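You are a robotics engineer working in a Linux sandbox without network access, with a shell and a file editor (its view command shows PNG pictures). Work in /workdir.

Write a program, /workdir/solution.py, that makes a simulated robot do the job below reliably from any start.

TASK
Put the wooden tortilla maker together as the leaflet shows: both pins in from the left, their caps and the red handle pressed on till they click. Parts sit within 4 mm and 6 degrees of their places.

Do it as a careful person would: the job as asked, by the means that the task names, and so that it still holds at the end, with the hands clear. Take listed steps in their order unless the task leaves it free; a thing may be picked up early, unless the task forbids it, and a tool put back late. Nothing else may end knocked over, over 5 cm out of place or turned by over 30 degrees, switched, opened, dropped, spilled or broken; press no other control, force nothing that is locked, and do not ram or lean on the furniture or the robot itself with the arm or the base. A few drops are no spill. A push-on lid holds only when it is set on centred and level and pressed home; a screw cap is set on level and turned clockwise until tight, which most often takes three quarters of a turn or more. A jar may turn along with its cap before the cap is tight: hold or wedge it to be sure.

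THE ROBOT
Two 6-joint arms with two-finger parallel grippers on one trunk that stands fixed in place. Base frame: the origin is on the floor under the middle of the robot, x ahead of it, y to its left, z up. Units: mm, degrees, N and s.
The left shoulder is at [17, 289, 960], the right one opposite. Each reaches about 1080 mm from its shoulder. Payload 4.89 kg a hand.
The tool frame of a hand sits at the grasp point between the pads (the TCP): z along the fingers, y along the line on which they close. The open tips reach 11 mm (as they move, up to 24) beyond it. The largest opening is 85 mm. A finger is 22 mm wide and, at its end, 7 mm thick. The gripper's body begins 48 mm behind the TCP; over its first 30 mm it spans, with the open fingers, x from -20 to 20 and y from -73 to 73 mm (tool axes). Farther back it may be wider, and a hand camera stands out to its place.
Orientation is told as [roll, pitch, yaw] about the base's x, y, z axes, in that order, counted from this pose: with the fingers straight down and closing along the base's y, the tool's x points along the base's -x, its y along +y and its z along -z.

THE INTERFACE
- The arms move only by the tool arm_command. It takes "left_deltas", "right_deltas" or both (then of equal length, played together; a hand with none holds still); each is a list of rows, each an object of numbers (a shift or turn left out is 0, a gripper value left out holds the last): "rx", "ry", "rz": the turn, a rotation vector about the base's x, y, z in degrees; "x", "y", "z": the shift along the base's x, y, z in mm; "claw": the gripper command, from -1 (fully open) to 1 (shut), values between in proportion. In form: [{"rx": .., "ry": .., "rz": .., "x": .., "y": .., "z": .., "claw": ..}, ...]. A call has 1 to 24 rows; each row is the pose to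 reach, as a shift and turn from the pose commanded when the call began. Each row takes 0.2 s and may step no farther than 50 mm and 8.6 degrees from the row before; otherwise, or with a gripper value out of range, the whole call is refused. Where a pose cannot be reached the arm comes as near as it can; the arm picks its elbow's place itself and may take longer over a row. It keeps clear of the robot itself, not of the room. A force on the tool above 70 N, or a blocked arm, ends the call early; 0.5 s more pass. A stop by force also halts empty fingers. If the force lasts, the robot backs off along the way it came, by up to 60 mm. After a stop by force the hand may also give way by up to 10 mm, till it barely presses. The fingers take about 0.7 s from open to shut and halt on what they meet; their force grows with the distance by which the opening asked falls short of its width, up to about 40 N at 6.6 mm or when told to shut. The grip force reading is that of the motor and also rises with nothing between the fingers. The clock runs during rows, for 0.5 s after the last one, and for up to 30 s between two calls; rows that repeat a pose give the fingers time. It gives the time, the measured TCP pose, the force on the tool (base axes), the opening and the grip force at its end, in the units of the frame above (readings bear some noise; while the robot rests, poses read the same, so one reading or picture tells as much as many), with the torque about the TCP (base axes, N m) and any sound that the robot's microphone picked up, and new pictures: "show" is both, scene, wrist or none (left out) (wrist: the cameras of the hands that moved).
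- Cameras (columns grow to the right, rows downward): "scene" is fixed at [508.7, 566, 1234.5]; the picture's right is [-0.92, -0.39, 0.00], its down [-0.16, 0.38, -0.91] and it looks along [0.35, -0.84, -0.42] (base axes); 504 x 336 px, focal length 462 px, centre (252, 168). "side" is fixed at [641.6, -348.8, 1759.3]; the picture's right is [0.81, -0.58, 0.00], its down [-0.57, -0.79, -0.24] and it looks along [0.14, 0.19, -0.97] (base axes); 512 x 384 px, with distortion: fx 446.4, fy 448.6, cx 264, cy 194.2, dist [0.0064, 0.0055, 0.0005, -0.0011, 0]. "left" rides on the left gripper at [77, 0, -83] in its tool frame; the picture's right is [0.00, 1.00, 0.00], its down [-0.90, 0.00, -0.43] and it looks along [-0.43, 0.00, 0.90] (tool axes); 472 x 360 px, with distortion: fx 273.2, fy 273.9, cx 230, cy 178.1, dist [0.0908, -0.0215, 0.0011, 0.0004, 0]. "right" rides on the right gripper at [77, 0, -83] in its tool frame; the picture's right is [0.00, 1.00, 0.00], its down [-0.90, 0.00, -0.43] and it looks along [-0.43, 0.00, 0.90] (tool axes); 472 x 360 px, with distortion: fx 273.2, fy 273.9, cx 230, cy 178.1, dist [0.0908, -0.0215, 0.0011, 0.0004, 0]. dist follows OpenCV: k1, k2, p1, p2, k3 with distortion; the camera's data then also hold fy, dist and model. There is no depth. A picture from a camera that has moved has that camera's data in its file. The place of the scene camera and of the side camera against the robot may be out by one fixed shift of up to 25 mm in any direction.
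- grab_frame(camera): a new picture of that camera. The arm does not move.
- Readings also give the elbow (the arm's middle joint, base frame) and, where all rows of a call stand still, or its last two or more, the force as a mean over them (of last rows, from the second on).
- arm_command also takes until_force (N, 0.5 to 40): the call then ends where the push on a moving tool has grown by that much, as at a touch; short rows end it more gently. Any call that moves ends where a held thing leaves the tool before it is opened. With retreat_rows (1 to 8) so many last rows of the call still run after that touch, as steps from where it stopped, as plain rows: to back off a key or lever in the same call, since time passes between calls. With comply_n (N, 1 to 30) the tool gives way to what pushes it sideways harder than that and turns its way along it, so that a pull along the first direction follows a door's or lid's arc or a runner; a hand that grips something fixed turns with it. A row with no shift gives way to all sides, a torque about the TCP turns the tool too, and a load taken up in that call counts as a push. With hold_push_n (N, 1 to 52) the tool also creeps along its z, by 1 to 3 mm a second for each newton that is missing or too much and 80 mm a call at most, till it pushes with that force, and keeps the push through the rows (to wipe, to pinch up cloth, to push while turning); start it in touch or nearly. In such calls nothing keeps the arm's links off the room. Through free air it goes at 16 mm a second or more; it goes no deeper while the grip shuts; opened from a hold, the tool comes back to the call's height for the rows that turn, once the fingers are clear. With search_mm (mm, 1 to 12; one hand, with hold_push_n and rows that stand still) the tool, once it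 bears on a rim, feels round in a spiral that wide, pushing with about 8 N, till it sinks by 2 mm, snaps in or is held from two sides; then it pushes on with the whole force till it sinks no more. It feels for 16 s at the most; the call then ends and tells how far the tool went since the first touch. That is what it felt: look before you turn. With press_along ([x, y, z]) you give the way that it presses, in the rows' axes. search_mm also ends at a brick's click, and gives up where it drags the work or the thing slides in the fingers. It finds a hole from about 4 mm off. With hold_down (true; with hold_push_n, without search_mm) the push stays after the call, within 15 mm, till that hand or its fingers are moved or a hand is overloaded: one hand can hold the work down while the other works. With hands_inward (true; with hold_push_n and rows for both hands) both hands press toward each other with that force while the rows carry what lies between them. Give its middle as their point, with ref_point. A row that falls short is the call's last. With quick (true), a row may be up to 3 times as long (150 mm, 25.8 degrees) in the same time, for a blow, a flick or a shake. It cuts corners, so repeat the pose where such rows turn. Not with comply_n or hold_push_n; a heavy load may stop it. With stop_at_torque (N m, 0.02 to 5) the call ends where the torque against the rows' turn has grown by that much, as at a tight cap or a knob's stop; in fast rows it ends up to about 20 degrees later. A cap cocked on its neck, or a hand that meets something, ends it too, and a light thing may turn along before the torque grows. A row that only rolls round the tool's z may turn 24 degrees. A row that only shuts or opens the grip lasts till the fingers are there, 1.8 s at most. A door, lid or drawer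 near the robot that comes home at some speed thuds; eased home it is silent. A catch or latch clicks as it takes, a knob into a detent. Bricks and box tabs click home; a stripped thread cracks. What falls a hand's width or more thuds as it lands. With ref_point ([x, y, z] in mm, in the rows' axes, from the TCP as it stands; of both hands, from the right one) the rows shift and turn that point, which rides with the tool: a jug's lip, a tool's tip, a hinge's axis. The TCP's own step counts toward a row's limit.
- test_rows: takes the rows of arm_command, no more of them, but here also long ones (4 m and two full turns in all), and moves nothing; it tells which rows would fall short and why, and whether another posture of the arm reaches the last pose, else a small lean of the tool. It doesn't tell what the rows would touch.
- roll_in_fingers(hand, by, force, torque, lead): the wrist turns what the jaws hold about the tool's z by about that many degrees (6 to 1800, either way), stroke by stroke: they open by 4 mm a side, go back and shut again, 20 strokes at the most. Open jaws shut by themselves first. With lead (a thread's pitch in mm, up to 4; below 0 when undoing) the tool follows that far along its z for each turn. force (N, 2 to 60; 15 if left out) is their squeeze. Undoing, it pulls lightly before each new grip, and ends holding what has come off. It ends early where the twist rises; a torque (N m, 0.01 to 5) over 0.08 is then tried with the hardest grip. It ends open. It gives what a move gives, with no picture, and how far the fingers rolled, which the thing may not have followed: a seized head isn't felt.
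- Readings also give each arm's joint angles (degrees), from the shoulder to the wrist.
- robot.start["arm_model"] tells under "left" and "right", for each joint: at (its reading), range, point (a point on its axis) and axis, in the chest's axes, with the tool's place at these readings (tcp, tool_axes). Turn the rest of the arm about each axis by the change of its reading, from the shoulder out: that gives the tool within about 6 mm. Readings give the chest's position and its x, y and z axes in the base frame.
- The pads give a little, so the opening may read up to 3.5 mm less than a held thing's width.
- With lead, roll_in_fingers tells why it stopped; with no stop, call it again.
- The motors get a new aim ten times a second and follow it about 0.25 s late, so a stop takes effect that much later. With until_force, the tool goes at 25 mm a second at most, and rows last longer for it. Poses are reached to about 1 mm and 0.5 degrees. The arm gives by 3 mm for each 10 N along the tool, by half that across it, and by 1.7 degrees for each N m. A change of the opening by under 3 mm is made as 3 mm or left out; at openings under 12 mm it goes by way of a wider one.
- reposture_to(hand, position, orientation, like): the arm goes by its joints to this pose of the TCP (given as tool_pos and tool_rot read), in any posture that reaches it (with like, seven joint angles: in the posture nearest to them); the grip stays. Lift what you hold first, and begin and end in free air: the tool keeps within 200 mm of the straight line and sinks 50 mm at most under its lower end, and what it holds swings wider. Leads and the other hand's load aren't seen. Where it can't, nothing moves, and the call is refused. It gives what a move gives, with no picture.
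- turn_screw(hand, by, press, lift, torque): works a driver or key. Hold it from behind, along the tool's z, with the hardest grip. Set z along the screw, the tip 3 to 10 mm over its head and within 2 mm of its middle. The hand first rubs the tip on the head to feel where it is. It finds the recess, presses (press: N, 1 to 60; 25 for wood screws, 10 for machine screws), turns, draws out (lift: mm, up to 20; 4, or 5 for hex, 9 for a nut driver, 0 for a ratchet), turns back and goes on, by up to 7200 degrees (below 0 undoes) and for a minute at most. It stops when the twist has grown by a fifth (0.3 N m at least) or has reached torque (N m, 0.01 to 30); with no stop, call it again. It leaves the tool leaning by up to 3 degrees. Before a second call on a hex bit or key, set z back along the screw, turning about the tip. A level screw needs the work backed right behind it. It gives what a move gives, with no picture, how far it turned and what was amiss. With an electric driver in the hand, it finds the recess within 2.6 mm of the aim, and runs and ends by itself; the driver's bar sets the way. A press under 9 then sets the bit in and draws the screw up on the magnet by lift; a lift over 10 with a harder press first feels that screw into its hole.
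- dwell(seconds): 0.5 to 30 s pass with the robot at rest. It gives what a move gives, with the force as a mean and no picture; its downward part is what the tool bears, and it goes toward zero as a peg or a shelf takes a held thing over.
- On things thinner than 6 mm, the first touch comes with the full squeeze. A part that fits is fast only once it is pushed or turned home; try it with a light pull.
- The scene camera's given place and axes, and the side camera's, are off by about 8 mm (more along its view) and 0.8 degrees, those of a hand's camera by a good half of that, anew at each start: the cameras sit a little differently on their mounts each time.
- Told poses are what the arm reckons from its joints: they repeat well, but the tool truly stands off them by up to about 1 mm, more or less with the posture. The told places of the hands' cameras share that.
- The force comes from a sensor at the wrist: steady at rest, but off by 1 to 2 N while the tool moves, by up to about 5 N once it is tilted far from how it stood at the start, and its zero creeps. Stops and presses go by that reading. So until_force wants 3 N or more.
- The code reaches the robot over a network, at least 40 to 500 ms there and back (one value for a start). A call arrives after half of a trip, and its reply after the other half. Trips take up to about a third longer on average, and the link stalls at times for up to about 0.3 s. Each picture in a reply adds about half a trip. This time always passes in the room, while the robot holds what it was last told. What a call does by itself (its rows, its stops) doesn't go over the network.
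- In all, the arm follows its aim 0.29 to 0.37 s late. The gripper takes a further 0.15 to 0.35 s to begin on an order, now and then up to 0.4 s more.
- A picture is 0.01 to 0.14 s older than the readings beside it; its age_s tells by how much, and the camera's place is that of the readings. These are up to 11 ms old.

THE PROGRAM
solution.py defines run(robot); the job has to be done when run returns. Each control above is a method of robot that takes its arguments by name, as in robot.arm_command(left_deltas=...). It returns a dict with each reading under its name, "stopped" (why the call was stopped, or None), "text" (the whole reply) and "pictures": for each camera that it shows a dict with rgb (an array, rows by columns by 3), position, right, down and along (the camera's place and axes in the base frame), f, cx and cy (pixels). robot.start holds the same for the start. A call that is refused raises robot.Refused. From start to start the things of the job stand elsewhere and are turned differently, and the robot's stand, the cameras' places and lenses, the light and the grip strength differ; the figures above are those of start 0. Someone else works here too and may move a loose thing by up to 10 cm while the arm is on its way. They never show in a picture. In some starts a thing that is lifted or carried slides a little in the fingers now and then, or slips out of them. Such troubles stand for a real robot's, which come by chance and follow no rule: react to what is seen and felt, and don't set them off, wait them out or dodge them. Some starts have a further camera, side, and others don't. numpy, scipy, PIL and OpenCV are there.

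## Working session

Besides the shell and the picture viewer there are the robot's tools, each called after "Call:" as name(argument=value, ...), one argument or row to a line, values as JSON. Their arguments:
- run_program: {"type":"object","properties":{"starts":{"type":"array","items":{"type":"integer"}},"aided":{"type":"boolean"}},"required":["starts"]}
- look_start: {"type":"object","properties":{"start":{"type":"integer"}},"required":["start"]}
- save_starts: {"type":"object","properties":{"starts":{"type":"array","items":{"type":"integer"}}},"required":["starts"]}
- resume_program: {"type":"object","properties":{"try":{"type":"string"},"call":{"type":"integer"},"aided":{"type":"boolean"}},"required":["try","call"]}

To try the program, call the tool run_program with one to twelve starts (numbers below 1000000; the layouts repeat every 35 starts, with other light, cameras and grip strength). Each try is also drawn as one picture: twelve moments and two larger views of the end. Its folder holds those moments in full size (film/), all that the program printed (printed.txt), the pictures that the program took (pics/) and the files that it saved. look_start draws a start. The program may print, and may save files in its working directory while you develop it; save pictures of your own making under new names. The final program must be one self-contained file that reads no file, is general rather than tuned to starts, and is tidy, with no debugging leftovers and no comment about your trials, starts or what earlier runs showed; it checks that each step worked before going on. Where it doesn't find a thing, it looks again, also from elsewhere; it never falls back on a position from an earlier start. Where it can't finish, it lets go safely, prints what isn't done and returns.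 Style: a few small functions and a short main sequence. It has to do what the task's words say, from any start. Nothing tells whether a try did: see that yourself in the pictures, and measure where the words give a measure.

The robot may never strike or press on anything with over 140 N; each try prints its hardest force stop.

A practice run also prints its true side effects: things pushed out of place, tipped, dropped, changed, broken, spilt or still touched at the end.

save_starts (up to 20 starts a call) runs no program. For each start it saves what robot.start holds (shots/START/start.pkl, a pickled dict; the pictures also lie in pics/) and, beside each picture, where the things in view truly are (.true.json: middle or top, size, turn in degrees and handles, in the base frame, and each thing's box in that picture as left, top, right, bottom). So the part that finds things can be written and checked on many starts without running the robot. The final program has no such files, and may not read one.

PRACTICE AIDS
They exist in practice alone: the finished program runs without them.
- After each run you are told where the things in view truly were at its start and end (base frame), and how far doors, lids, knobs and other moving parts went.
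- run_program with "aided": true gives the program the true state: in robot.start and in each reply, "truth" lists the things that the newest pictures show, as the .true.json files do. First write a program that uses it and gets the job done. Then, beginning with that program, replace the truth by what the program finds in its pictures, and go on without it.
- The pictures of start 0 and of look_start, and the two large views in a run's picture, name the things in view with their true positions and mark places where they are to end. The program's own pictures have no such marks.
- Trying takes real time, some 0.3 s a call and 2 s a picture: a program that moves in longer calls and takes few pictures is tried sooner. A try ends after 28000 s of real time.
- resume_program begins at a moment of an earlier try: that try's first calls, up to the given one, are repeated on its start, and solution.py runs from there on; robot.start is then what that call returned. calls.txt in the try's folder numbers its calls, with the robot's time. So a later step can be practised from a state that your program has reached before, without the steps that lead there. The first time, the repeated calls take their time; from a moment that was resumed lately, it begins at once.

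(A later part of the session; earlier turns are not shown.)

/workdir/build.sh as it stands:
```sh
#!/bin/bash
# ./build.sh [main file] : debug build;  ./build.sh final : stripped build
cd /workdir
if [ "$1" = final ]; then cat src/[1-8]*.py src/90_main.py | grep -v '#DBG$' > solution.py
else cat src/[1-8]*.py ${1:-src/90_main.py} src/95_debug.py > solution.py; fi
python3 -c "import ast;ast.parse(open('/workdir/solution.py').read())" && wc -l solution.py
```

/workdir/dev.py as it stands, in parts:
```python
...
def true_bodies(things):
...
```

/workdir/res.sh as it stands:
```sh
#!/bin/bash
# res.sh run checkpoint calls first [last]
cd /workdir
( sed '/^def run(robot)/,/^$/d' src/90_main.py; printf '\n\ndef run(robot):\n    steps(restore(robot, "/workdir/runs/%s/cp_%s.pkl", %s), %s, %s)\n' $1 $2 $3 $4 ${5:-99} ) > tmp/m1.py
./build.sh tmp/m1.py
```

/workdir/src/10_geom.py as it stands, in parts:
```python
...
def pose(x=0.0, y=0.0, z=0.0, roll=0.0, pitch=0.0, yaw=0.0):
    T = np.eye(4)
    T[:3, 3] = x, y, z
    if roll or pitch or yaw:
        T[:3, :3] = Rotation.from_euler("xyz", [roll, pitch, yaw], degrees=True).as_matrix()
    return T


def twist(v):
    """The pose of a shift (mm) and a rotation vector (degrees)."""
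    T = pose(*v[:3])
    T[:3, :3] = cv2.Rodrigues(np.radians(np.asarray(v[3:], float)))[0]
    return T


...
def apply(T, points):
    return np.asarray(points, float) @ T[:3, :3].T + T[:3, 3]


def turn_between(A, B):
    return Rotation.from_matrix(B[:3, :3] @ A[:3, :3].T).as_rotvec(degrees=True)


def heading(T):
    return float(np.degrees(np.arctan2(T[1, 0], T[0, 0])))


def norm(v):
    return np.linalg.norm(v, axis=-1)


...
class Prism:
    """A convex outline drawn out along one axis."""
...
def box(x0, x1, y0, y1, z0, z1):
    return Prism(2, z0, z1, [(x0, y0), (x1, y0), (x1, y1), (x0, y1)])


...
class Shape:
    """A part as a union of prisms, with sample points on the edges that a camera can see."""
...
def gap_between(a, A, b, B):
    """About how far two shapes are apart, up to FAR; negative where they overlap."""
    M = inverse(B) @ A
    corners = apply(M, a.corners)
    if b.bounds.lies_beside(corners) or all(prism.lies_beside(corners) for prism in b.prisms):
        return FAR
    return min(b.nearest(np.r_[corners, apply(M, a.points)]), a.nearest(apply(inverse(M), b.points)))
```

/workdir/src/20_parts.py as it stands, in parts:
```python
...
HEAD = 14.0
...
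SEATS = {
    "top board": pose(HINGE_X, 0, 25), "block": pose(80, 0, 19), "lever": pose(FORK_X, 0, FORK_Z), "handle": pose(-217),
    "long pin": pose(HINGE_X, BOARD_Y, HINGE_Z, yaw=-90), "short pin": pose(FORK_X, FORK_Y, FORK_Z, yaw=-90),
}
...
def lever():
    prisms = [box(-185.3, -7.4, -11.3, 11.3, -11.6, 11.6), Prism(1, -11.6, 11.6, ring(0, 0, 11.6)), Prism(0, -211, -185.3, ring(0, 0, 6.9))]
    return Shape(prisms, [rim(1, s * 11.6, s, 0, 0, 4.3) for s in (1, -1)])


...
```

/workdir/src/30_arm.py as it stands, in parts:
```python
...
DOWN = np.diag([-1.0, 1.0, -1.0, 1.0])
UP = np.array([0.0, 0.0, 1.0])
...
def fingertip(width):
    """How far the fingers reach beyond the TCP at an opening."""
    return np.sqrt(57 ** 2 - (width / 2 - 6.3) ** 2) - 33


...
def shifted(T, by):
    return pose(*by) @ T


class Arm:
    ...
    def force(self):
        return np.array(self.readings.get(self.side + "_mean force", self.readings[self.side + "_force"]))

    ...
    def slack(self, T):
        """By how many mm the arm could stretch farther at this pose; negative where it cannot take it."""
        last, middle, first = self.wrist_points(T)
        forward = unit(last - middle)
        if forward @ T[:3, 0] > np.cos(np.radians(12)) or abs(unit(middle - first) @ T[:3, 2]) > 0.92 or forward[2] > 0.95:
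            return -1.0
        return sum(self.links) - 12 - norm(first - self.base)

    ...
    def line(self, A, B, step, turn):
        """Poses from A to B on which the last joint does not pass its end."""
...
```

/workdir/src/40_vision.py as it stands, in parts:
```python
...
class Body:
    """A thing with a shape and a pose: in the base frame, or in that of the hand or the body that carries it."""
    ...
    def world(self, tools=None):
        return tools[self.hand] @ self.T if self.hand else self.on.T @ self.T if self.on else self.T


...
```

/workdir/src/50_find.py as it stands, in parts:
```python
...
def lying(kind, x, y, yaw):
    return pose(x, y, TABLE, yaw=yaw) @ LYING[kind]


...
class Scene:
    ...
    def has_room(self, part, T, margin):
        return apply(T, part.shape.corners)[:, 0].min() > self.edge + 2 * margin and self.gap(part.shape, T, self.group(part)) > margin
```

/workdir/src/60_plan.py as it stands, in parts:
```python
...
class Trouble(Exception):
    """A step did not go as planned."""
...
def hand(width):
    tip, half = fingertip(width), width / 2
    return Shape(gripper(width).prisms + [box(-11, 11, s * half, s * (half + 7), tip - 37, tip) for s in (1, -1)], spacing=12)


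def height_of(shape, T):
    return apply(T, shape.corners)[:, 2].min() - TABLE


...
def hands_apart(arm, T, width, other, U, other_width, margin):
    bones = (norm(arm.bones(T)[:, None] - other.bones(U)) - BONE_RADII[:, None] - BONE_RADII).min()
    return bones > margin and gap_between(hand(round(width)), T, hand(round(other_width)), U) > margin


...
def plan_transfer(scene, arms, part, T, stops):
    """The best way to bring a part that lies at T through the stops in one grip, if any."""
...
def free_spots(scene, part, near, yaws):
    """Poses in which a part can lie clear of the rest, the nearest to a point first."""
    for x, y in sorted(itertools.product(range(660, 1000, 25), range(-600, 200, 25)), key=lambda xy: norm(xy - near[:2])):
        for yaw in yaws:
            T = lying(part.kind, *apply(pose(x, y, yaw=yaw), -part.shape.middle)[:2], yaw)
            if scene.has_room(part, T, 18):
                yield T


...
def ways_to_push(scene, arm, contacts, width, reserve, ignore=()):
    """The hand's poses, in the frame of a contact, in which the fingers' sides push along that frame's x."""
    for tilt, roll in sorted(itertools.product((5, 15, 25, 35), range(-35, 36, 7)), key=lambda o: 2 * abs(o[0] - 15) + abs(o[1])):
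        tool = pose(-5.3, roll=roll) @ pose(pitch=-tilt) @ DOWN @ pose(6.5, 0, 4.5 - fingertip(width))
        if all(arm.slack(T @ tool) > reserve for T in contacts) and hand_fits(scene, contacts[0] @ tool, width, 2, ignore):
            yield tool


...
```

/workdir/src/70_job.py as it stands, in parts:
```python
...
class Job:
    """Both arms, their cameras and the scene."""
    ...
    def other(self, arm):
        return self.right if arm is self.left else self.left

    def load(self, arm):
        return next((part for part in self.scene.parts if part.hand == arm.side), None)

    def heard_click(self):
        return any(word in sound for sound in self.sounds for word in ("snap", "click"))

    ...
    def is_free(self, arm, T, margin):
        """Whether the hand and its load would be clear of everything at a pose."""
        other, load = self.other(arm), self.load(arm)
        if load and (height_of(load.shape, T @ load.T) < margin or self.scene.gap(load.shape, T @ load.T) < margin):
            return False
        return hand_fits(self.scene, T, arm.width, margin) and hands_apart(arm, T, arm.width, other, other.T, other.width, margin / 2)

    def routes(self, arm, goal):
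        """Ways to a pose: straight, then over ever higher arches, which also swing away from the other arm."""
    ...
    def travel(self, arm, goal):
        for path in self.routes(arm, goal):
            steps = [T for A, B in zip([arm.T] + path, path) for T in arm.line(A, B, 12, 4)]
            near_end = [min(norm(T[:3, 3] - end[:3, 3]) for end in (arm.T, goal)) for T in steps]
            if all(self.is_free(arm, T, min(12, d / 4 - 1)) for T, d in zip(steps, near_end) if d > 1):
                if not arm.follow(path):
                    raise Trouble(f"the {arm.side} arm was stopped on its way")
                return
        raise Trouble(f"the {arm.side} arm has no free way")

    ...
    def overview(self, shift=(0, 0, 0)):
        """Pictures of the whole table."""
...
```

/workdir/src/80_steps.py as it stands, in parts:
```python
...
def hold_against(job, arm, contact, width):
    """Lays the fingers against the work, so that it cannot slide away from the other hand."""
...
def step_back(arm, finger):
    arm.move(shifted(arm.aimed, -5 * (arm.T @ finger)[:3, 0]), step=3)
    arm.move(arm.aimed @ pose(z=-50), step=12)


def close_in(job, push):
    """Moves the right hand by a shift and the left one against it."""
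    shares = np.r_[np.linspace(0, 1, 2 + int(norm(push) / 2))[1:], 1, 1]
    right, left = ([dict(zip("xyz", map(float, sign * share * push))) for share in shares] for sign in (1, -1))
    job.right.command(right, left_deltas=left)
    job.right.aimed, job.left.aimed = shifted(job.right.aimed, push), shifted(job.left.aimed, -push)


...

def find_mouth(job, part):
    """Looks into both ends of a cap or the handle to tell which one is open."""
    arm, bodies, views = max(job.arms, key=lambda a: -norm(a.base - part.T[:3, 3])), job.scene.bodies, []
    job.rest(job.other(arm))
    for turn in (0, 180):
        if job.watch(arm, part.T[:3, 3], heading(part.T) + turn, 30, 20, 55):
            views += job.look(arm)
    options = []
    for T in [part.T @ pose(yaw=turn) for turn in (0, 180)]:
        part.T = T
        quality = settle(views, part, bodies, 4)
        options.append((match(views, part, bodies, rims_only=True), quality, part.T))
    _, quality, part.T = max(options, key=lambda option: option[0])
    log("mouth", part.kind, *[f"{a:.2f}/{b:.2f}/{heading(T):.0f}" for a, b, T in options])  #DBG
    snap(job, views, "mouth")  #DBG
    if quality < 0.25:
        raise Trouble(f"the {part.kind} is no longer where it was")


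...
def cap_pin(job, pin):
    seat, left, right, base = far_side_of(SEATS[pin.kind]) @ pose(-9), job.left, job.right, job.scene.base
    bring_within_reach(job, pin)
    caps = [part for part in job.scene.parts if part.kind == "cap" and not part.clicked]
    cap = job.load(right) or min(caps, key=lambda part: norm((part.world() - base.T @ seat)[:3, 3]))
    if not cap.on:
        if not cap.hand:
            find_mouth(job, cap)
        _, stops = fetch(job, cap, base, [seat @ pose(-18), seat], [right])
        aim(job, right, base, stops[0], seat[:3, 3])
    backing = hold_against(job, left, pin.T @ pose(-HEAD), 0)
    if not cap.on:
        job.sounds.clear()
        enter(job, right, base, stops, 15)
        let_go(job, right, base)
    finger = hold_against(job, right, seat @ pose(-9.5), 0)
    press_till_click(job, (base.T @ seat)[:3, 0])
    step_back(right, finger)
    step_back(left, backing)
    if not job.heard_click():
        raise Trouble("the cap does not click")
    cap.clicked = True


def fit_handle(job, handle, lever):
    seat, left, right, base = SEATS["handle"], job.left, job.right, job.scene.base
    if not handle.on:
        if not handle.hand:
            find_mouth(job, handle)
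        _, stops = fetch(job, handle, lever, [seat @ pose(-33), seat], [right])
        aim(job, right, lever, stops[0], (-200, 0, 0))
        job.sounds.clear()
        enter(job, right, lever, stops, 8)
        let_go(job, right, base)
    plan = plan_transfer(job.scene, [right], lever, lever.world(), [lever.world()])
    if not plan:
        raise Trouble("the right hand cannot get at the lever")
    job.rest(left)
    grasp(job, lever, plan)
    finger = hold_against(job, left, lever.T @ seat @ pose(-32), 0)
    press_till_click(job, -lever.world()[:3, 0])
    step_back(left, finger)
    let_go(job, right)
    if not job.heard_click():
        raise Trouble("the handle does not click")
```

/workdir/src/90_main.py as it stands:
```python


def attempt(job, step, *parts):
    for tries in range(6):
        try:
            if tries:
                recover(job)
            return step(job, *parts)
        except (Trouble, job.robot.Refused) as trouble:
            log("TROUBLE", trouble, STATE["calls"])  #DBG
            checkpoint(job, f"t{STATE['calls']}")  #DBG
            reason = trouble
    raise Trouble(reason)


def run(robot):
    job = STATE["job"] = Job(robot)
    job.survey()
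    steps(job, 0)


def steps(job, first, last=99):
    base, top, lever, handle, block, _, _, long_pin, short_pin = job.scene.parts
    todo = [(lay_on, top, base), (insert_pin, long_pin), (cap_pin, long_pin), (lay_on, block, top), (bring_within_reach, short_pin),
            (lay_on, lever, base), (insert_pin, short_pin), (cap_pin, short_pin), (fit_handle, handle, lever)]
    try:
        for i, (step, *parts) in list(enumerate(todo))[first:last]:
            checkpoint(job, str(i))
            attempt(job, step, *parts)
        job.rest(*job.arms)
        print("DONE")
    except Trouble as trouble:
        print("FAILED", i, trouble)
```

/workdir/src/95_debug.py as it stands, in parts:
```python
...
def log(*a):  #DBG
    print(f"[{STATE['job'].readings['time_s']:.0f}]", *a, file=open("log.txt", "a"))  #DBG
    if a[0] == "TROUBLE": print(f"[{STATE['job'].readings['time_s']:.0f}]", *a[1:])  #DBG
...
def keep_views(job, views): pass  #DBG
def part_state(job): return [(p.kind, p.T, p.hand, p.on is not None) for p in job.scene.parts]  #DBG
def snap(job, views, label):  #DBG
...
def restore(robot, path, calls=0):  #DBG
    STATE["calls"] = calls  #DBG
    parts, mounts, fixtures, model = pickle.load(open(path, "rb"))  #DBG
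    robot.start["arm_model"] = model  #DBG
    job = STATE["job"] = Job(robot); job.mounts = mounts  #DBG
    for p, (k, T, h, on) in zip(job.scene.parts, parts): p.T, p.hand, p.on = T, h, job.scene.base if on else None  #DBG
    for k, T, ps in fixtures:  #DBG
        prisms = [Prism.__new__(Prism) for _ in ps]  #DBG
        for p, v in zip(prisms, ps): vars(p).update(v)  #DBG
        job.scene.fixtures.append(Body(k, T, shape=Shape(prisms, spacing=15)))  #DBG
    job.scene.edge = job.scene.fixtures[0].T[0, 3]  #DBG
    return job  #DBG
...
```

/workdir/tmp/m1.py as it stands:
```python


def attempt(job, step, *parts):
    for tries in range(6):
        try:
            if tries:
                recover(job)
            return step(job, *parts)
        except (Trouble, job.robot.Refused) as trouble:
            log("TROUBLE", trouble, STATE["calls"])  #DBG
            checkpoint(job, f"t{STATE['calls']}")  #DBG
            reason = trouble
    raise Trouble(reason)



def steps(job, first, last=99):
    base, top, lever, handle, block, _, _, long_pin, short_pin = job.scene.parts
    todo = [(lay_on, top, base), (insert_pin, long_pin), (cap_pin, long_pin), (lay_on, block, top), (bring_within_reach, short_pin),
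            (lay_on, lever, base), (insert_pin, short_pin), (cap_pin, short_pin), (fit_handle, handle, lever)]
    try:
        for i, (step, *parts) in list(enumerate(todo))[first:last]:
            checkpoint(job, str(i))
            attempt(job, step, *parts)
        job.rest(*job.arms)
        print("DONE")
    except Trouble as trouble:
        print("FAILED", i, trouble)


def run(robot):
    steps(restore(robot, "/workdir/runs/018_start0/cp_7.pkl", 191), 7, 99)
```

Call:
resume_program(
  try="018_start0",
  call=191,
  aided=true,
)

```text
start 0: the program ran to its end; ended at 1004 s after 225 calls; force stops 0; side effects: none; picture: runs/019_start0/film.png
truly, at the start (base frame, mm): bottom board middle [907.0, -231.0, 788.0], turned -82.0 degrees; top board middle [945.0, 0.0, 757.0], turned -111.0 degrees; pressure block middle [751.0, 58.0, 751.0], turned -45.0 degrees; wooden lever middle [922.0, -361.0, 752.0], turned -90.0 degrees; long pin middle [727.0, -134.0, 747.0], turned 73.0 degrees; short pin middle [914.0, -451.0, 747.0], turned 87.0 degrees; pin cap middle [689.0, -284.0, 749.0], turned 159.0 degrees; pin cap middle [993.0, -467.0, 749.0], turned -175.0 degrees; lever handle middle [729.0, -420.0, 754.0], turned -163.0 degrees; red tape gun middle [866.0, 214.0, 769.0], turned 10.0 degrees
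truly, at the end (base frame, mm): bottom board middle [845.0, -137.0, 788.0], turned -94.0 degrees; top board middle [827.0, -137.0, 782.0], turned -94.0 degrees; pressure block middle [825.0, -137.0, 795.0], turned -94.0 degrees; wooden lever middle [838.0, -139.0, 819.0], turned -94.0 degrees; long pin middle [745.0, -129.0, 777.0], turned 176.0 degrees; short pin middle [939.0, -143.0, 819.0], turned 176.0 degrees; pin cap middle [738.0, -219.0, 777.0], turned 175.0 degrees; pin cap middle [993.0, -467.0, 749.0], turned -175.0 degrees; tortilla maker leaflet middle [1202.0, -172.0, 873.0], turned -87.0 degrees; red tape gun middle [866.0, 214.0, 769.0], turned 10.0 degrees
truly, parts that move: brown carton back bottom flap turns from 90 (shut) to 0 (open) degrees: 0 at the start, 0 to 0 on the way, 0 at the end; brown carton back wall turns from 90 (shut) to 0 (open) degrees: 178 at the start, 178 to 178 on the way, 178 at the end; brown carton right top flap turns from 90 (shut) to 0 (open) degrees: -0 at the start, -0 to -0 on the way, -0 at the end; brown carton back top flap turns from 90 (shut) to 0 (open) degrees: 0 at the start, 0 to 0 on the way, 0 at the end; brown carton right wall turns from 90 (shut) to 0 (open) degrees: 2 at the start, 2 to 2 on the way, 2 at the end; brown carton right bottom flap turns from 90 (shut) to 0 (open) degrees: -0 at the start, -0 to -0 on the way, -0 at the end
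[488] the right hand found nothing to hold against 199
[604] the cap does not click 248
[708] the cap does not click 293
[784] the right hand found nothing to hold against 322
[897] the cap does not click 371
[1004] the cap does not click 416
FAILED 7 the cap does not click
```

```bash
cd /workdir && python3 - <<'E'
p='/workdir/src/95_debug.py';s=open(p).read()
s=s.replace("p.hand, p.on is not None) for p","p.hand, (p.on is not None) + p.clicked) for p")
s=s.replace("p.T, p.hand, p.on = T, h, job.scene.base if on else None","p.T, p.hand, p.on, p.clicked = T, h, job.scene.base if on else None, on == 2 or (on is True and k == 'cap')")
open(p,'w').write(s)
E
./res.sh 018_start0 7 191 7
cat >> tmp/m1.py <<'E'

def press_till_click(job, way):
    idle, total = job.right.force, 0
    A, B = job.right.T, job.left.T
    while total < 36 and (idle - job.right.force) @ way < 54:
        close_in(job, 2.5 * way)
        total += 2.5
        log("  press", total, job.right.force.round(), job.left.force.round(), job.heard_click(), (job.right.T - A)[:3, 3], (job.left.T - B)[:3, 3])
    close_in(job, -total * way)
    log("  eased", job.right.force.round(), job.left.force.round())
E
./build.sh tmp/m1.py; grep -E "found|press" runs/019_start0/log.txt | head -12
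```

```text
1595 solution.py
1605 solution.py
[488] TROUBLE the right hand found nothing to hold against 199
[543] found bottom board 0.5 (array([ 833., -143.]), 1)
[543] found handle 0.72 (array([ 729., -419.]), 108)
[543] found cap 0.53 (array([ 993., -467.]), 103)
[593]   press 27.5 [  0.6  -59.03  -0.33] [-10.21  58.84   3.88] False
[649] found bottom board 0.53 (array([ 836., -142.]), 0)
[649] found handle 0.72 (array([ 729., -419.]), 108)
[649] found cap 0.52 (array([ 992., -467.]), 108)
[698]   press 27.5 [ -3.27 -58.3    0.56] [-6.89 59.56  3.56] False
[755] found bottom board 0.51 (array([ 839., -140.]), -2)
[755] found handle 0.72 (array([ 729., -419.]), 108)
[755] found cap 0.51 (array([ 992., -467.]), 111)
```

Call:
resume_program(
  try="018_start0",
  call=191,
  aided=true,
)

```text
start 0: the program ran to its end; ended at 718 s after 106 calls; force stops 0; side effects: none; picture: runs/020_start0/film.png
truly, at the start (base frame, mm): bottom board middle [907.0, -231.0, 788.0], turned -82.0 degrees; top board middle [945.0, 0.0, 757.0], turned -111.0 degrees; pressure block middle [751.0, 58.0, 751.0], turned -45.0 degrees; wooden lever middle [922.0, -361.0, 752.0], turned -90.0 degrees; long pin middle [727.0, -134.0, 747.0], turned 73.0 degrees; short pin middle [914.0, -451.0, 747.0], turned 87.0 degrees; pin cap middle [689.0, -284.0, 749.0], turned 159.0 degrees; pin cap middle [993.0, -467.0, 749.0], turned -175.0 degrees; lever handle middle [729.0, -420.0, 754.0], turned -163.0 degrees; red tape gun middle [866.0, 214.0, 769.0], turned 10.0 degrees
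truly, at the end (base frame, mm): bottom board middle [880.0, -143.0, 788.0], turned -89.0 degrees; top board middle [862.0, -144.0, 782.0], turned -89.0 degrees; pressure block middle [860.0, -144.0, 795.0], turned -88.0 degrees; wooden lever middle [874.0, -141.0, 819.0], turned -90.0 degrees; long pin middle [780.0, -144.0, 777.0], turned -179.0 degrees; short pin middle [974.0, -139.0, 819.0], turned 1.0 degrees; pin cap middle [781.0, -234.0, 777.0], turned -179.0 degrees; pin cap middle [975.0, -181.0, 819.0], turned -179.0 degrees; lever handle middle [757.0, -141.0, 819.0], turned -88.0 degrees; brown carton back bottom flap middle [742.0, 443.0, 751.0], turned to 0.0 degrees (shut 90.0, open 0.0); brown carton back wall middle [832.0, 443.0, 751.0], turned to 178.0 degrees (shut 90.0, open 0.0)
truly, parts that move: brown carton back bottom flap turns from 90 (shut) to 0 (open) degrees: 0 at the start, 0 to 0 on the way, 0 at the end; brown carton back wall turns from 90 (shut) to 0 (open) degrees: 178 at the start, 178 to 178 on the way, 178 at the end
DONE
```

```bash
cd /workdir && grep -E "press|eased|touch|heard|plan" runs/020_start0/log.txt | cut -c1-150
```

```text
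[492] plan cap right (-4.5 0.0 19.4 | 0.0 0.0 0.0) 40 [-7.  0.  0.] [-7.  0.  0.]
[537] touch (-0.4 0.1 -0.0 | 0.1 -0.1 -0.1)
[552] touch (-0.3 -0.7 0.0 | -0.1 -0.1 -0.0)
[554]   press 2.5 [ 0. -5. -0.] [-0.  7.  1.] False [0.1 0.2 0. ] [ 0.4 -0.4  0.1]
[555]   press 5.0 [ -0. -11.  -0.] [-2. 12.  1.] False [-0.1  0.5 -0.3] [ 0.8 -1.1  0.6]
[557]   press 7.5 [ -0. -15.  -0.] [-4. 17.  3.] False [-0.5  1.   0.5] [ 0.9 -1.3  0.5]
[558]   ! right ['heard: snap']
[558]   press 10.0 [ -1. -19.  -0.] [-5. 22.  3.] True [-0.4  1.4  0.6] [ 0.7 -1.7  0.7]
[560]   press 12.5 [ -1. -24.   0.] [-7. 27.  4.] True [-0.2  1.5  0.1] [ 0.7 -1.9  0.9]
[562]   press 15.0 [ -1. -31.  -0.] [-7. 32.  3.] True [0.  1.4 0.2] [ 1.5 -2.3  0.8]
[564]   press 17.5 [ -1. -36.  -0.] [-8. 37.  4.] True [0.  1.5 0. ] [ 2.  -2.6  0.8]
[565]   press 20.0 [ -1. -42.  -0.] [-8. 42.  4.] True [-0.1  1.3  0.9] [ 2.9 -2.7  0.8]
[567]   press 22.5 [ -0. -47.   0.] [-8. 47.  3.] True [0.1 1.4 1. ] [ 3.4 -3.   0.8]
[569]   press 25.0 [ -1. -51.  -0.] [-8. 52.  3.] True [0.6 1.7 1.1] [ 4.4 -3.4  1. ]
[570]   press 27.5 [  0. -57.  -0.] [-9. 58.  3.] True [0.7 1.8 1.2] [ 4.7 -3.6  1.1]
[574]   eased [ 0. -0. -0.] [1. 1. 0.]
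[600] plan handle right (-15.4 0.0 14.8 | 0.0 -20.0 0.0) 50 [0. 0. 0.] [0. 0. 0.]
[648] plan lever right (-75.0 0.0 15.7 | 0.0 0.0 0.0) 46 [0. 0. 0.] [0. 0. 0.]
[672] touch (-2.6 0.4 0.4 | -0.0 0.3 0.3)
[674]   press 2.5 [ 8.  1. -0.] [-6.  0.  1.] False [-0.3 -0.1  0. ] [ 0.4 -0.5 -0.3]
[675]   press 5.0 [16.  1. -0.] [-13.   1.   2.] False [-0.5 -0.1  0. ] [ 0.6 -0.4 -0.8]
[677]   ! right ['heard: snap']
[677]   press 7.5 [21.  1.  0.] [-18.   1.   4.] True [-1.4 -0.4 -0.1] [ 0.9 -1.3 -0.4]
[679]   press 10.0 [28.  1. -0.] [-25.   1.   4.] True [-2.  -0.5  0. ] [ 0.9 -1.8 -0.4]
[680]   press 12.5 [28.  1.  0.] [-29.   1.   4.] True [-4.4 -0.5  0.6] [ 1.9 -2.  -0.5]
[682]   press 15.0 [29.  1.  0.] [-35.   2.   5.] True [-6.6 -0.7  0.7] [ 2.2 -2.6 -0.5]
[684]   press 17.5 [27. -0. -0.] [-35.   2.   5.] True [-9.1 -1.2  1.4] [ 4.5 -2.8 -0.4]
[685]   press 20.0 [27.  0. -3.] [-37.   1.   5.] True [-12.   -1.5   2.2] [ 6.6 -2.8 -0.3]
[687]   press 22.5 [27.  0. -3.] [-38.   2.   5.] True [-14.2  -1.5   2.5] [ 8.7 -2.5 -0.5]
[689]   press 25.0 [28. -1. -1.] [-35.   2.   4.] True [-16.4  -1.7   2.5] [11.8 -2.9 -0.3]
[690]   press 27.5 [28. -1. -1.] [-36.   1.   3.] True [-18.7  -1.6   2.6] [14.5 -2.6 -0.5]
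[692]   press 30.0 [28. -1. -1.] [-38.   2.   4.] True [-21.7  -1.6   3.1] [16.1 -2.5 -0.3]
[694]   press 32.5 [28. -2. -1.] [-36.   2.   4.] True [-24.3  -1.9   3.2] [19.7 -2.7 -0.4]
[696]   press 35.0 [29. -1. -1.] [-38.   1.   4.] True [-26.2  -1.8   3.7] [21.2 -2.9 -0.4]
[697]   press 37.5 [28. -1.  1.] [-40.   2.   5.] True [-29.3  -1.7   3.6] [23.1 -2.8 -0.3]
[702]   eased [-14.  -1.   8.] [1. 0. 0.]
```

View /workdir/runs/020_start0/film.png

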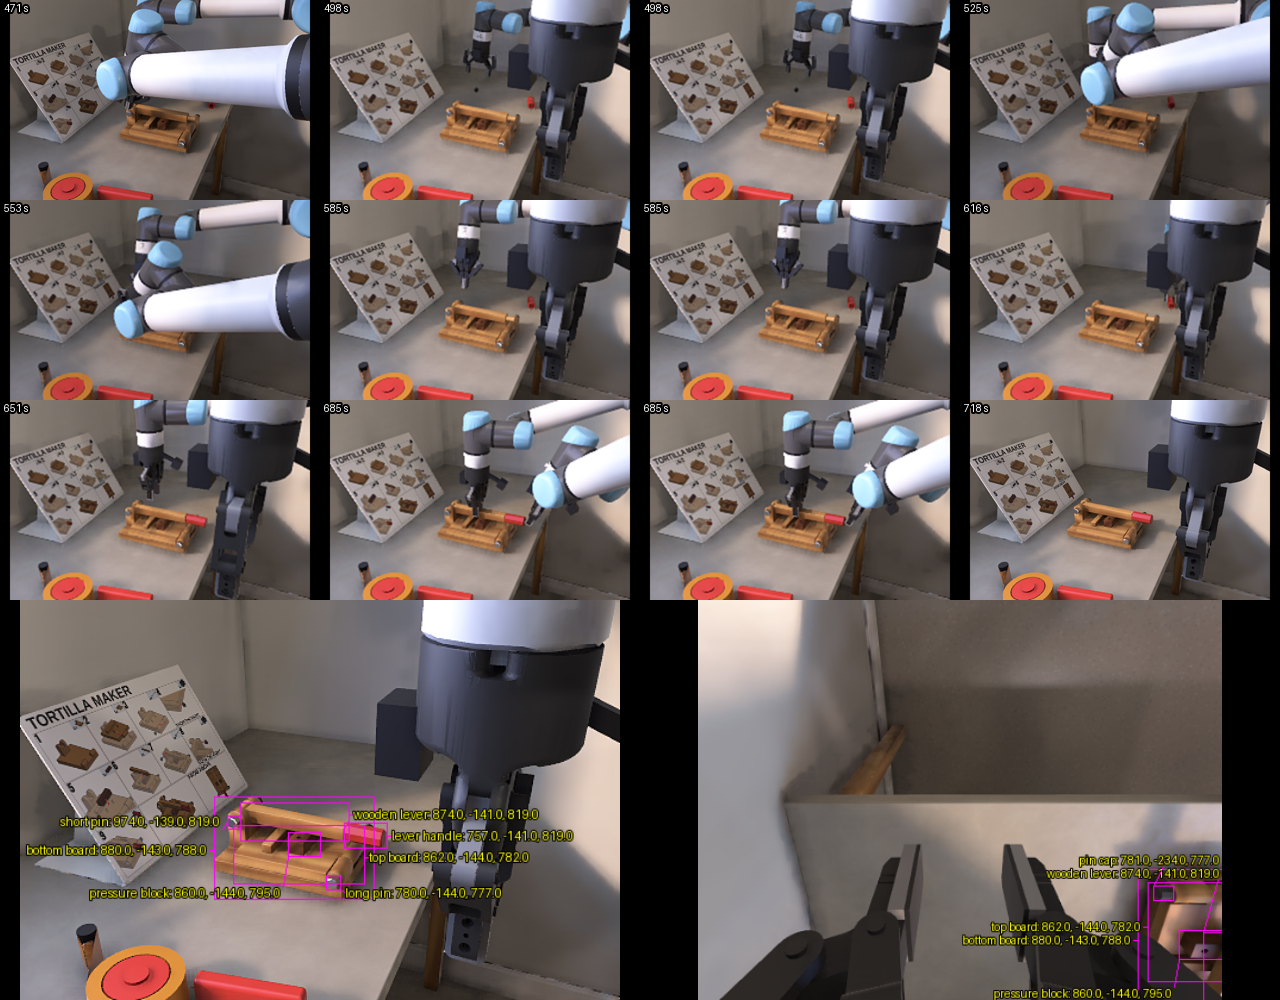

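```bash
cd /workdir
python3 - <<'E'
p='src/80_steps.py';s=open(p).read()
a=s.index("    plan = plan_transfer(job.scene, [right], lever")
s=s[:a]+'''    backing = hold_against(job, right, SEATS["top board"] @ pose(133, 0, 28, yaw=180), 42)
    finger = hold_against(job, left, lever.T @ seat @ pose(-34), 0)
    press_till_click(job, handle, finger, backing)
'''
s=s.replace('''    press_till_click(job, (base.T @ seat)[:3, 0])
    step_back(right, finger)
    step_back(left, backing)
    if not job.heard_click():
        raise Trouble("the cap does not click")
    cap.clicked = True
''','''    press_till_click(job, cap, backing, finger)
''')
a=s.index("def press_till_click");b=s.index("def find_mouth")
s=s[:a]+'''def press_till_click(job, part, left_finger, right_finger):
    """Both hands press toward each other, ever harder, till a part clicks home."""
    way, idle, total = (job.right.T @ right_finger)[:3, 0], job.right.force, 0
    while not job.heard_click() and total < 36 and (idle - job.right.force) @ way < 54:
        close_in(job, 2.5 * way)
        total += 2.5
    log("  press", total, job.right.force, job.left.force, job.heard_click())  #DBG
    close_in(job, -total * way)
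    step_back(job.left, left_finger)
    step_back(job.right, right_finger)
    part.clicked = job.heard_click()
    if not part.clicked:
        raise Trouble(f"the {part.kind} does not click")


'''+s[b:]
open(p,'w').write(s)
E
grep CHECKPOINT runs/020_start0/log.txt
python3 - <<'E'
import json
for t in json.load(open('/workdir/shots/0/pics/000_scene.true.json'))['things']:
    if 'tape' in t['name'] or 'leaf' in t['name'] or 'table' in t['name']: print(t)
import pickle,numpy as np
np.set_printoptions(precision=0,suppress=True)
for k,T,ps in pickle.load(open('/workdir/runs/020_start0/cp_8.pkl','rb'))[2]: print(k,T[:3,3],ps[0]['corners'].min(0),ps[0]['corners'].max(0))
E
ls runs | grep 007; cat tmp/det.py
```

```text
[473] CHECKPOINT 7 191
[581] CHECKPOINT 8 239
{'name': 'red tape gun', 'centre': [866.0, 214.0, 769.0], 'size': [307.0, 125.0, 58.0], 'yaw': 10.0, 'tilt': 0, 'foot_top_z': [740.0, 798.0], 'handles': [[777.0, 181.0, 769.0]], 'box': [47, 272, 241, 336]}
floor [652.   0. 740.] [ -400. -1000.   -60.] [  6. 600. -50.]
leaflet [1102. -172.  740.] [ -10. -245.    0.] [300. 245. 290.]
clutter [  0.   0. 740.] [718. 165.   0.] [1102.  298.   65.]
007_start0
007_start1
007_start11
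007_start15
007_start2
007_start20
007_start3
007_start30
007_start34
007_start5
007_start7
007_start8
exec(open('dev.py').read())
VERB=len(sys.argv)>1;ims=[]
for d in sorted(glob.glob('runs/007_start'+(sys.argv[1] if VERB else '*'))):
    V,B=load_survey(d);t0=time.time()
    st=pickle.load(open('shots/%s/start.pkl'%d.split('start')[1],'rb'))
    for v in V:
        s=v.side;C=inverse(pose(*st[s+'_tool_pos'],*st[s+'_tool_rot'])@DOWN)@View(st['pictures'][s],s,0,{},{}).told;v.tools[s]=v.told@inverse(C)
    S=Scene();S.map_room(V);S.find_all(V);F=[p for p in S.parts if p.T is not None]
    print(d[14:],f'{time.time()-t0:.0f}s',' '.join(f'{b.kind[:3]} {err(b,B)}({match(V,b,F):.2f})' for b in F).replace('(0.','(.'),S.fixtures[0].T[0,3])
    top=TopView(V,*S.AREA);im=np.dstack([top.light*150+128]*3)
    for b in S.bodies:
        m=top.covered([b]);im[grown(m,3)&~m]=(255,0,0)
    ims.append(im[::-1,::-1])
tile(ims,4)
```

```bash
cd /workdir && cat > mock.py <<'E'
# kinematic dry run of the whole program on the true layouts: mock.py [-v] layouts...
exec(open('/workdir/dev.py').read())
exec(open('/workdir/src/90_main.py').read())
import traceback
V='-v' in sys.argv; L=[]
STATE={'calls':0}
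def log(*a):
    if V: print(*a)
    if a[0] in('TROUBLE','drag'): L.append(' '.join(map(str,a[:2])))
    if a[0]=='plan': L.append(a[1][:2]+a[2][0].upper())
def snap(*a):pass
def checkpoint(*a):pass
def note(*a):pass
class R:
    Refused=KeyError
    def __init__(s,n):
        s.start=pickle.load(open(f'shots/{n}/start.pkl','rb'));s.r={k:v for k,v in s.start.items() if k!='pictures'};s.t=0
    def arm_command(s,**o):
        job=STATE['job'];s.r['stopped']=None;s.r['heard']='snap' if 'left_deltas' in o and 'right_deltas' in o and 'show' not in o else None
        for a in job.arms:
            rows=o.get(a.side+'_deltas')
            if not rows: continue
            s.t+=len(rows)*.2+.9;prev=np.zeros(6);T0=a.T
            for w in rows:
                v=np.array([w.get(k,0) for k in('x','y','z','rx','ry','rz')])
                assert norm(v[:3]-prev[:3])<50 and norm(turn_between(twist(prev),twist(v)))<8.6,'step';prev=v
                T=pose(*(T0[:3,3]+v[:3]))@twist(np.r_[0,0,0,v[3:]])@shifted(T0,-T0[:3,3])
                if a.slack(T)<-12 or a.slack(T)==-1: L.append(f'REACH{a.slack(T):.0f}:'+'/'.join(f.name for f in traceback.extract_stack()[-6:-3]))
            if o.get('until_force')==3: T=shifted(T0,v[:3]*6/14);s.r['stopped']='uf'
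            s.r[a.side+'_tool_pos']=list(T[:3,3]);s.r[a.side+'_tool_rot']=list(Rotation.from_matrix((T@DOWN)[:3,:3]).as_euler('xyz',degrees=True))
            if 'claw' in w:
                f=sys._getframe(3);s.r[a.side+'_gripper_width']=f.f_locals['plan'].grip.width if w['claw']==1 and f.f_code.co_name=='grasp' else (1-w['claw'])*42.5
        return dict(s.r)
Job.look=lambda s,*a:[]
def survey_(s): s.overview()
Job.survey=survey_
_v=Job.vantage
def vant(s,arm,*a,**k):
    T=_v(s,arm,*a,**k)
    if T is None: L.append('NOVIEW')
    return T
Job.vantage=vant
settle=locate=match=lambda *a,**k:1
locate_base=lambda *a:None
seek_base=lambda *a:0
def things(n):
    out={}
    for f in glob.glob(f'shots/{n}/pics/*.true.json'):
        for t in json.load(open(f))['things']: out[t['name'],tuple(t['centre'])]=t
    return list(out.values())
def setup(n):
    job=STATE['job']=Job(R(n));S=job.scene;th=things(n);B=true_bodies(th)
    for p in S.parts:
        b=next(b for b in B if b.kind==p.kind);B.remove(b);p.T=lying(p.kind,*b.T[:2,3],heading(b.T))
    S.edge=600 if min(p.T[0,3] for p in S.parts)<680 else 650
    for t in th:
        if 'tape' in t['name']: a,b,_=np.array(t['size'])/2+5;S.fixtures.append(Body('clutter',pose(*t['centre'][:2],740,yaw=t['yaw']),shape=Shape([box(-a,a,-b,b,0,65)],spacing=10)))
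        if 'leaflet' in t['name']: S.fixtures.append(Body('leaflet',pose(*t['centre'][:2],740,yaw=t['yaw']+90)@pose(-100),shape=Shape([Prism(1,-245,245,[(-10,0),(130,290),(300,290),(300,0)])],spacing=15)))
    return job
if __name__=='__main__':
  for n in [int(a) for a in sys.argv[1:] if a!='-v']:
    job=setup(n);L.clear();t0=time.time()
    steps(job,0)
    print(n,len(job.scene.fixtures),f'{time.time()-t0:.0f}s {job.robot.t:.0f}',*[k for k,_ in itertools.groupby(L)],flush=True)
E
(timeout 560 python3 mock.py $(seq 0 2 34) > tmp/o1.txt 2>&1 & timeout 560 python3 mock.py $(seq 1 2 34) > tmp/o2.txt 2>&1; wait); cat tmp/o1.txt tmp/o2.txt | grep -v DONE | cut -c1-260
```

```text
FAILED 1 the long pin does not go all the way in
0 1 2s 436 toR loL TROUBLE the long pin does not go all the way in
FAILED 1 the long pin does not go all the way in
2 0 2s 471 toL toR loL TROUBLE the long pin does not go all the way in
FAILED 1 the long pin does not go all the way in
4 1 2s 439 toR loL TROUBLE the long pin does not go all the way in
FAILED 1 the long pin does not go all the way in
6 1 2s 435 toR loL TROUBLE the long pin does not go all the way in
FAILED 1 the long pin does not go all the way in
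8 1 2s 433 toR loL TROUBLE the long pin does not go all the way in
FAILED 1 the long pin does not go all the way in
10 0 2s 437 toR loL TROUBLE the long pin does not go all the way in
FAILED 1 the long pin does not go all the way in
12 0 2s 434 toR loL TROUBLE the long pin does not go all the way in
FAILED 1 the long pin does not go all the way in
14 0 2s 433 toR loL TROUBLE the long pin does not go all the way in
FAILED 1 the long pin does not go all the way in
16 1 2s 436 toR loL TROUBLE the long pin does not go all the way in
FAILED 1 the long pin does not go all the way in
18 1 2s 469 toL toR loL TROUBLE the long pin does not go all the way in
FAILED 1 the long pin does not go all the way in
20 1 2s 440 toR loL TROUBLE the long pin does not go all the way in
FAILED 1 the long pin does not go all the way in
22 1 2s 433 toR loL TROUBLE the long pin does not go all the way in
FAILED 1 the long pin does not go all the way in
24 1 2s 435 toR loL TROUBLE the long pin does not go all the way in
FAILED 1 the long pin does not go all the way in
26 1 4s 494 toL toR NOVIEW drag (870, -200, 0) boR loL TROUBLE the long pin does not go all the way in
FAILED 1 the long pin does not go all the way in
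28 1 2s 434 toR loL TROUBLE the long pin does not go all the way in
FAILED 1 the long pin does not go all the way in
30 0 2s 456 toR drag (930, -280, 0) boR loL TROUBLE the long pin does not go all the way in
FAILED 1 the long pin does not go all the way in
32 0 2s 461 toR NOVIEW drag (910, -260, 0) boR loL TROUBLE the long pin does not go all the way in
FAILED 1 the long pin does not go all the way in
34 0 2s 480 toL toR NOVIEW drag (900, -200, 0) boR REACH-16:bring_within_reach/grasp/travel REACH-16:insert_pin/bring_within_reach/grasp loL TROUBLE the long pin does not go all the way in
FAILED 1 the long pin does not go all the way in
1 0 2s 457 toR loL TROUBLE the long pin does not go all the way in
FAILED 1 the long pin does not go all the way in
3 1 2s 469 toR loL TROUBLE the long pin does not go all the way in
FAILED 1 the long pin does not go all the way in
5 0 2s 435 toR loL TROUBLE the long pin does not go all the way in
FAILED 1 the long pin does not go all the way in
7 0 2s 444 toR loL TROUBLE the long pin does not go all the way in
```

```bash
cd /workdir && python3 - <<'E'
s=open('mock.py').read()
s=s.replace("            s.r[a.side+'_tool_pos']=list","            if o.get('until_force')==10 and rows[-1] is w and len(rows)<=24:\n                f=sys._getframe(4).f_locals;d=(job.right.T@f['backing']-T@f['finger'])[:3,3]@f['way']-2*f['seat'][1,3]-HEAD\n                if d<0: T=shifted(T,d*f['way']);s.r['stopped']='uf'\n            s.r[a.side+'_tool_pos']=list")
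s=s.replace("    return job\n","""    kinds=[b.kind for b in S.fixtures];P=np.concatenate([apply(p.T,p.shape.corners) for p in S.parts])
    if 'clutter' not in kinds: S.fixtures.append(Body('clutter',pose(z=740),shape=Shape([box(S.edge+50,1100,max(100,P[:,1].max()+30),300,0,65)],spacing=10)))
    if 'leaflet' not in kinds: S.fixtures.append(Body('leaflet',pose(P[P[:,1]>-420,0].max()+30,-170,740),shape=Shape([Prism(1,-245,245,[(-10,0),(130,290),(300,290),(300,0)])],spacing=15)))
    return job
""")
open('mock.py','w').write(s)
E
cat > mk.sh <<'E'
cd /workdir; (timeout 560 python3 mock.py $(seq 0 2 34) > tmp/o1.txt 2>&1 & timeout 560 python3 mock.py $(seq 1 2 34) > tmp/o2.txt 2>&1; wait); cat tmp/o1.txt tmp/o2.txt | grep -v DONE | sed 's/, /,/g' | cut -c1-230
E
bash mk.sh
```

```text
FAILED 8 the right hand cannot get at the work
0 2 5s 648 toR loL caR blR drag (830,-140,0) boR leR shR shL caR haR TROUBLE the right hand cannot get at the work
FAILED 6 the left arm has no free way
2 2 6s 598 toR loL caR blR drag (850,-120,0) boR leR shR shL TROUBLE the left arm has no free way shL TROUBLE the left arm has no free way shL TROUBLE the left arm has no free way shL TROUBLE the left arm has no free way shL TROUB
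FAILED 8 the right hand cannot get at the work
4 2 4s 652 toR loL caR blR drag (830,-140,0) boR leR shR shL caR haR TROUBLE the right hand cannot get at the work
FAILED 8 the right hand cannot get at the work
6 2 5s 653 toR loL caR blR drag (830,-140,0) boR leR shR shL caR haR TROUBLE the right hand cannot get at the work
FAILED 3 the right arm has no free way
8 2 3s 456 toR loL caR blR TROUBLE the right arm has no free way blR TROUBLE the right arm has no free way blR TROUBLE the right arm has no free way blR TROUBLE the right arm has no free way blR TROUBLE the right arm has no free w
FAILED 8 the right hand cannot get at the work
10 2 5s 652 toR loL caR blR drag (800,-200,0) boR leR shR shL caR haR TROUBLE the right hand cannot get at the work
FAILED 8 the right hand cannot get at the work
12 2 5s 649 toR loL caR blR drag (830,-140,0) boR leR shR shL caR haR TROUBLE the right hand cannot get at the work
FAILED 8 the right hand cannot get at the work
1 2 5s 684 toL toR loL caR blR drag (830,-140,0) boR leR shR shL caR haR TROUBLE the right hand cannot get at the work
FAILED 6 the left arm has no free way
3 2 6s 604 toR loL caR blR drag (850,-120,0) boR leR shR shL TROUBLE the left arm has no free way shL TROUBLE the left arm has no free way shL TROUBLE the left arm has no free way shL TROUBLE the left arm has no free way shL TROUB
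FAILED 8 the right hand cannot get at the work
5 2 4s 650 toR loL caR blR drag (780,-220,0) boR leR shR shL caR haR TROUBLE the right hand cannot get at the work
FAILED 8 the right hand cannot get at the work
7 2 4s 653 toR loL caR blR drag (830,-140,0) boR leR shR shL caR haR TROUBLE the right hand cannot get at the work
```

```bash
cd /workdir && pgrep -af mock.py; wc -l tmp/o1.txt tmp/o2.txt; tail -n 2 tmp/o1.txt tmp/o2.txt | cut -c1-200; cat > tmp/q.py <<'E'
__name__='x'
exec(open('/workdir/mock.py').read())
job=setup(0);steps(job,0,8);S=job.scene;arm=job.right
C=S.base.T@SEATS["top board"]@pose(133,0,28,yaw=180)
for tilt in (-10,-5,0,5,15):
    tool=pose(-5.3)@pose(pitch=-tilt)@DOWN@pose(6.5,0,4.5-fingertip(42))
    T=C@pose(-6)@tool
    print(tilt,round(arm.slack(T)),round(arm.slack(T@pose(yaw=180))),[(b.kind,round(gap_between(hand(42),T,b.shape,b.world()),1)) for b in S.bodies if gap_between(hand(42),T,b.shape,b.world())<15])
_t=Job.travel
def tr(s,arm,goal):
    try:_t(s,arm,goal)
    except Trouble:
        load=s.load(arm);o=s.other(arm);print('from',arm.T[:3,3],'to',goal[:3,3],load and load.kind)
        for path in list(s.routes(arm,goal))[:3]:
            st=[T for A,B in zip([arm.T]+path,path) for T in arm.line(A,B,12,4)]
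            for T in st:
                d=min(norm(T[:3,3]-e[:3,3]) for e in (arm.T,goal));m=min(12,d/4-1)
                if d>1 and not s.is_free(arm,T,m):
                    print(T[:3,3],round(m,1),[(b.kind,round(gap_between(hand(round(arm.width)),T,b.shape,b.world()),1),round(gap_between(load.shape,T@load.T,b.shape,b.world()),1)) for b in s.scene.bodies if not b.hand and min(gap_between(hand(round(arm.width)),T,b.shape,b.world()),gap_between(load.shape,T@load.T,b.shape,b.world()))<15],round(height_of(load.shape,T@load.T),1),hands_apart(arm,T,arm.width,o,o.T,o.width,m/2));break
        raise SystemExit
Job.travel=tr
for n in (2,8):
    try: steps(setup(n),0,8)
    except SystemExit: pass
E
timeout 300 python3 tmp/q.py
```

```text
  14 tmp/o1.txt
   8 tmp/o2.txt
  22 total
==> tmp/o1.txt <==
FAILED 8 the right hand cannot get at the work
12 2 5s 649 toR loL caR blR drag (830, -140, 0) boR leR shR shL caR haR TROUBLE the right hand cannot get at the work

==> tmp/o2.txt <==
FAILED 8 the right hand cannot get at the work
7 2 4s 653 toR loL caR blR drag (830, -140, 0) boR leR shR shL caR haR TROUBLE the right hand cannot get at the work
DONE
-10 -1 86 [('bottom board', np.float64(11.2)), ('top board', np.float64(3.8)), ('lever', np.float64(4.1))]
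-5 -1 65 [('bottom board', np.float64(9.2)), ('top board', np.float64(4.1)), ('lever', np.float64(5.0))]
0 -1 42 [('bottom board', np.float64(7.2)), ('top board', np.float64(4.5)), ('lever', np.float64(5.8)), ('cap', np.float64(14.2)), ('short pin', np.float64(14.5))]
5 -1 20 [('bottom board', np.float64(4.8)), ('top board', np.float64(3.0)), ('lever', np.float64(4.6)), ('cap', np.float64(11.3)), ('short pin', np.float64(11.9))]
15 -1 -27 [('bottom board', np.float64(-1.3)), ('top board', np.float64(0.1)), ('lever', np.float64(1.8)), ('cap', np.float64(5.1)), ('short pin', np.float64(6.1))]
from [735.    38.87 765.75] to [933.7  -20.   873.91] short pin
[735.    38.87 801.8 ] 8.0 [('long pin', 22.0, np.float64(6.9))] 36.1 True
[735.    38.87 801.26] 7.9 [('long pin', 22.0, np.float64(6.9))] 35.5 True
[735.    38.87 803.12] 8.3 [('long pin', 22.0, np.float64(6.9))] 37.4 True
from [652.    63.   767.48] to [ 829.51 -205.5   873.48] block
[652.    63.   820.48] 12 [('clutter', 22.0, np.float64(11.0))] 53.0 True
[652.    63.   819.88] 12 [('clutter', 22.0, np.float64(11.0))] 52.4 True
[652.    63.   822.81] 12 [('clutter', 22.0, np.float64(11.0))] 55.3 True
```

```bash
cd /workdir && python3 - <<'E'
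p='src/60_plan.py';s=open(p).read()
s=s.replace('''    for tilt, roll in sorted(itertools.product((5, 15, 25, 35), range(-35, 36, 7)), key=lambda o: 2 * abs(o[0] - 15) + abs(o[1])):
        tool = pose(-5.3, roll=roll) @ pose(pitch=-tilt) @ DOWN @ pose(6.5, 0, 4.5 - fingertip(width))
''','''    options = itertools.product((3, 15, 25, 35), range(-35, 36, 7), (0, 180))
    for tilt, roll, flip in sorted(options, key=lambda o: 2 * abs(o[0] - 15) + abs(o[1]) + o[2]):
        tool = pose(-5.3, roll=roll) @ pose(pitch=-tilt) @ DOWN @ pose(6.5, 0, 4.5 - fingertip(width), yaw=flip)
''')
s=s.replace("            if scene.has_room(part, T, 18):","            if all(scene.has_room(part, shifted(T, rise * UP), 18) for rise in (0, 30)):")
open(p,'w').write(s)
p='src/70_job.py';s=open(p).read()
s=s.replace("        for path in self.routes(arm, goal):\n","        for margin, path in ((margin, path) for margin in (12, 2) for path in self.routes(arm, goal)):\n")
s=s.replace("min(12, d / 4 - 1)","margin * min(1, d / 48) - 1")
open(p,'w').write(s)
E
cat > tmp/q.py <<'E'
__name__='x'
exec(open('/workdir/mock.py').read())
import faulthandler;faulthandler.dump_traceback_later(25,exit=True)
V=True
steps(setup(int(sys.argv[1])),0)
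E
for n in 9 14; do timeout 60 python3 -u tmp/q.py $n 2>&1 | grep -E "^plan|drag|TROUBLE|src/[68]|DONE" | tail -8 | cut -c1-150; echo; done
```

```text
plan top board right (78.1 0.0 39.0 | 0.0 -10.0 0.0) 85 [0. 0. 0.] [0. 0. 0.]

dragged (0.0 0.0 0.0 | 0.0 0.0 -0.0) [0. 0. 0.] 64
plan lever right (-75.0 0.0 15.7 | 0.0 0.0 0.0) 46 [0. 0. 0.] [0. 0. 0.]
  File "/workdir/src/60_plan.py", line 84 in <genexpr>
  File "/workdir/src/60_plan.py", line 84 in way_to_put
  File "/workdir/src/60_plan.py", line 95 in plan_transfer
  File "/workdir/src/60_plan.py", line 119 in plan_stopover
  File "/workdir/src/80_steps.py", line 133 in fetch
  File "/workdir/src/80_steps.py", line 332 in insert_pin
```

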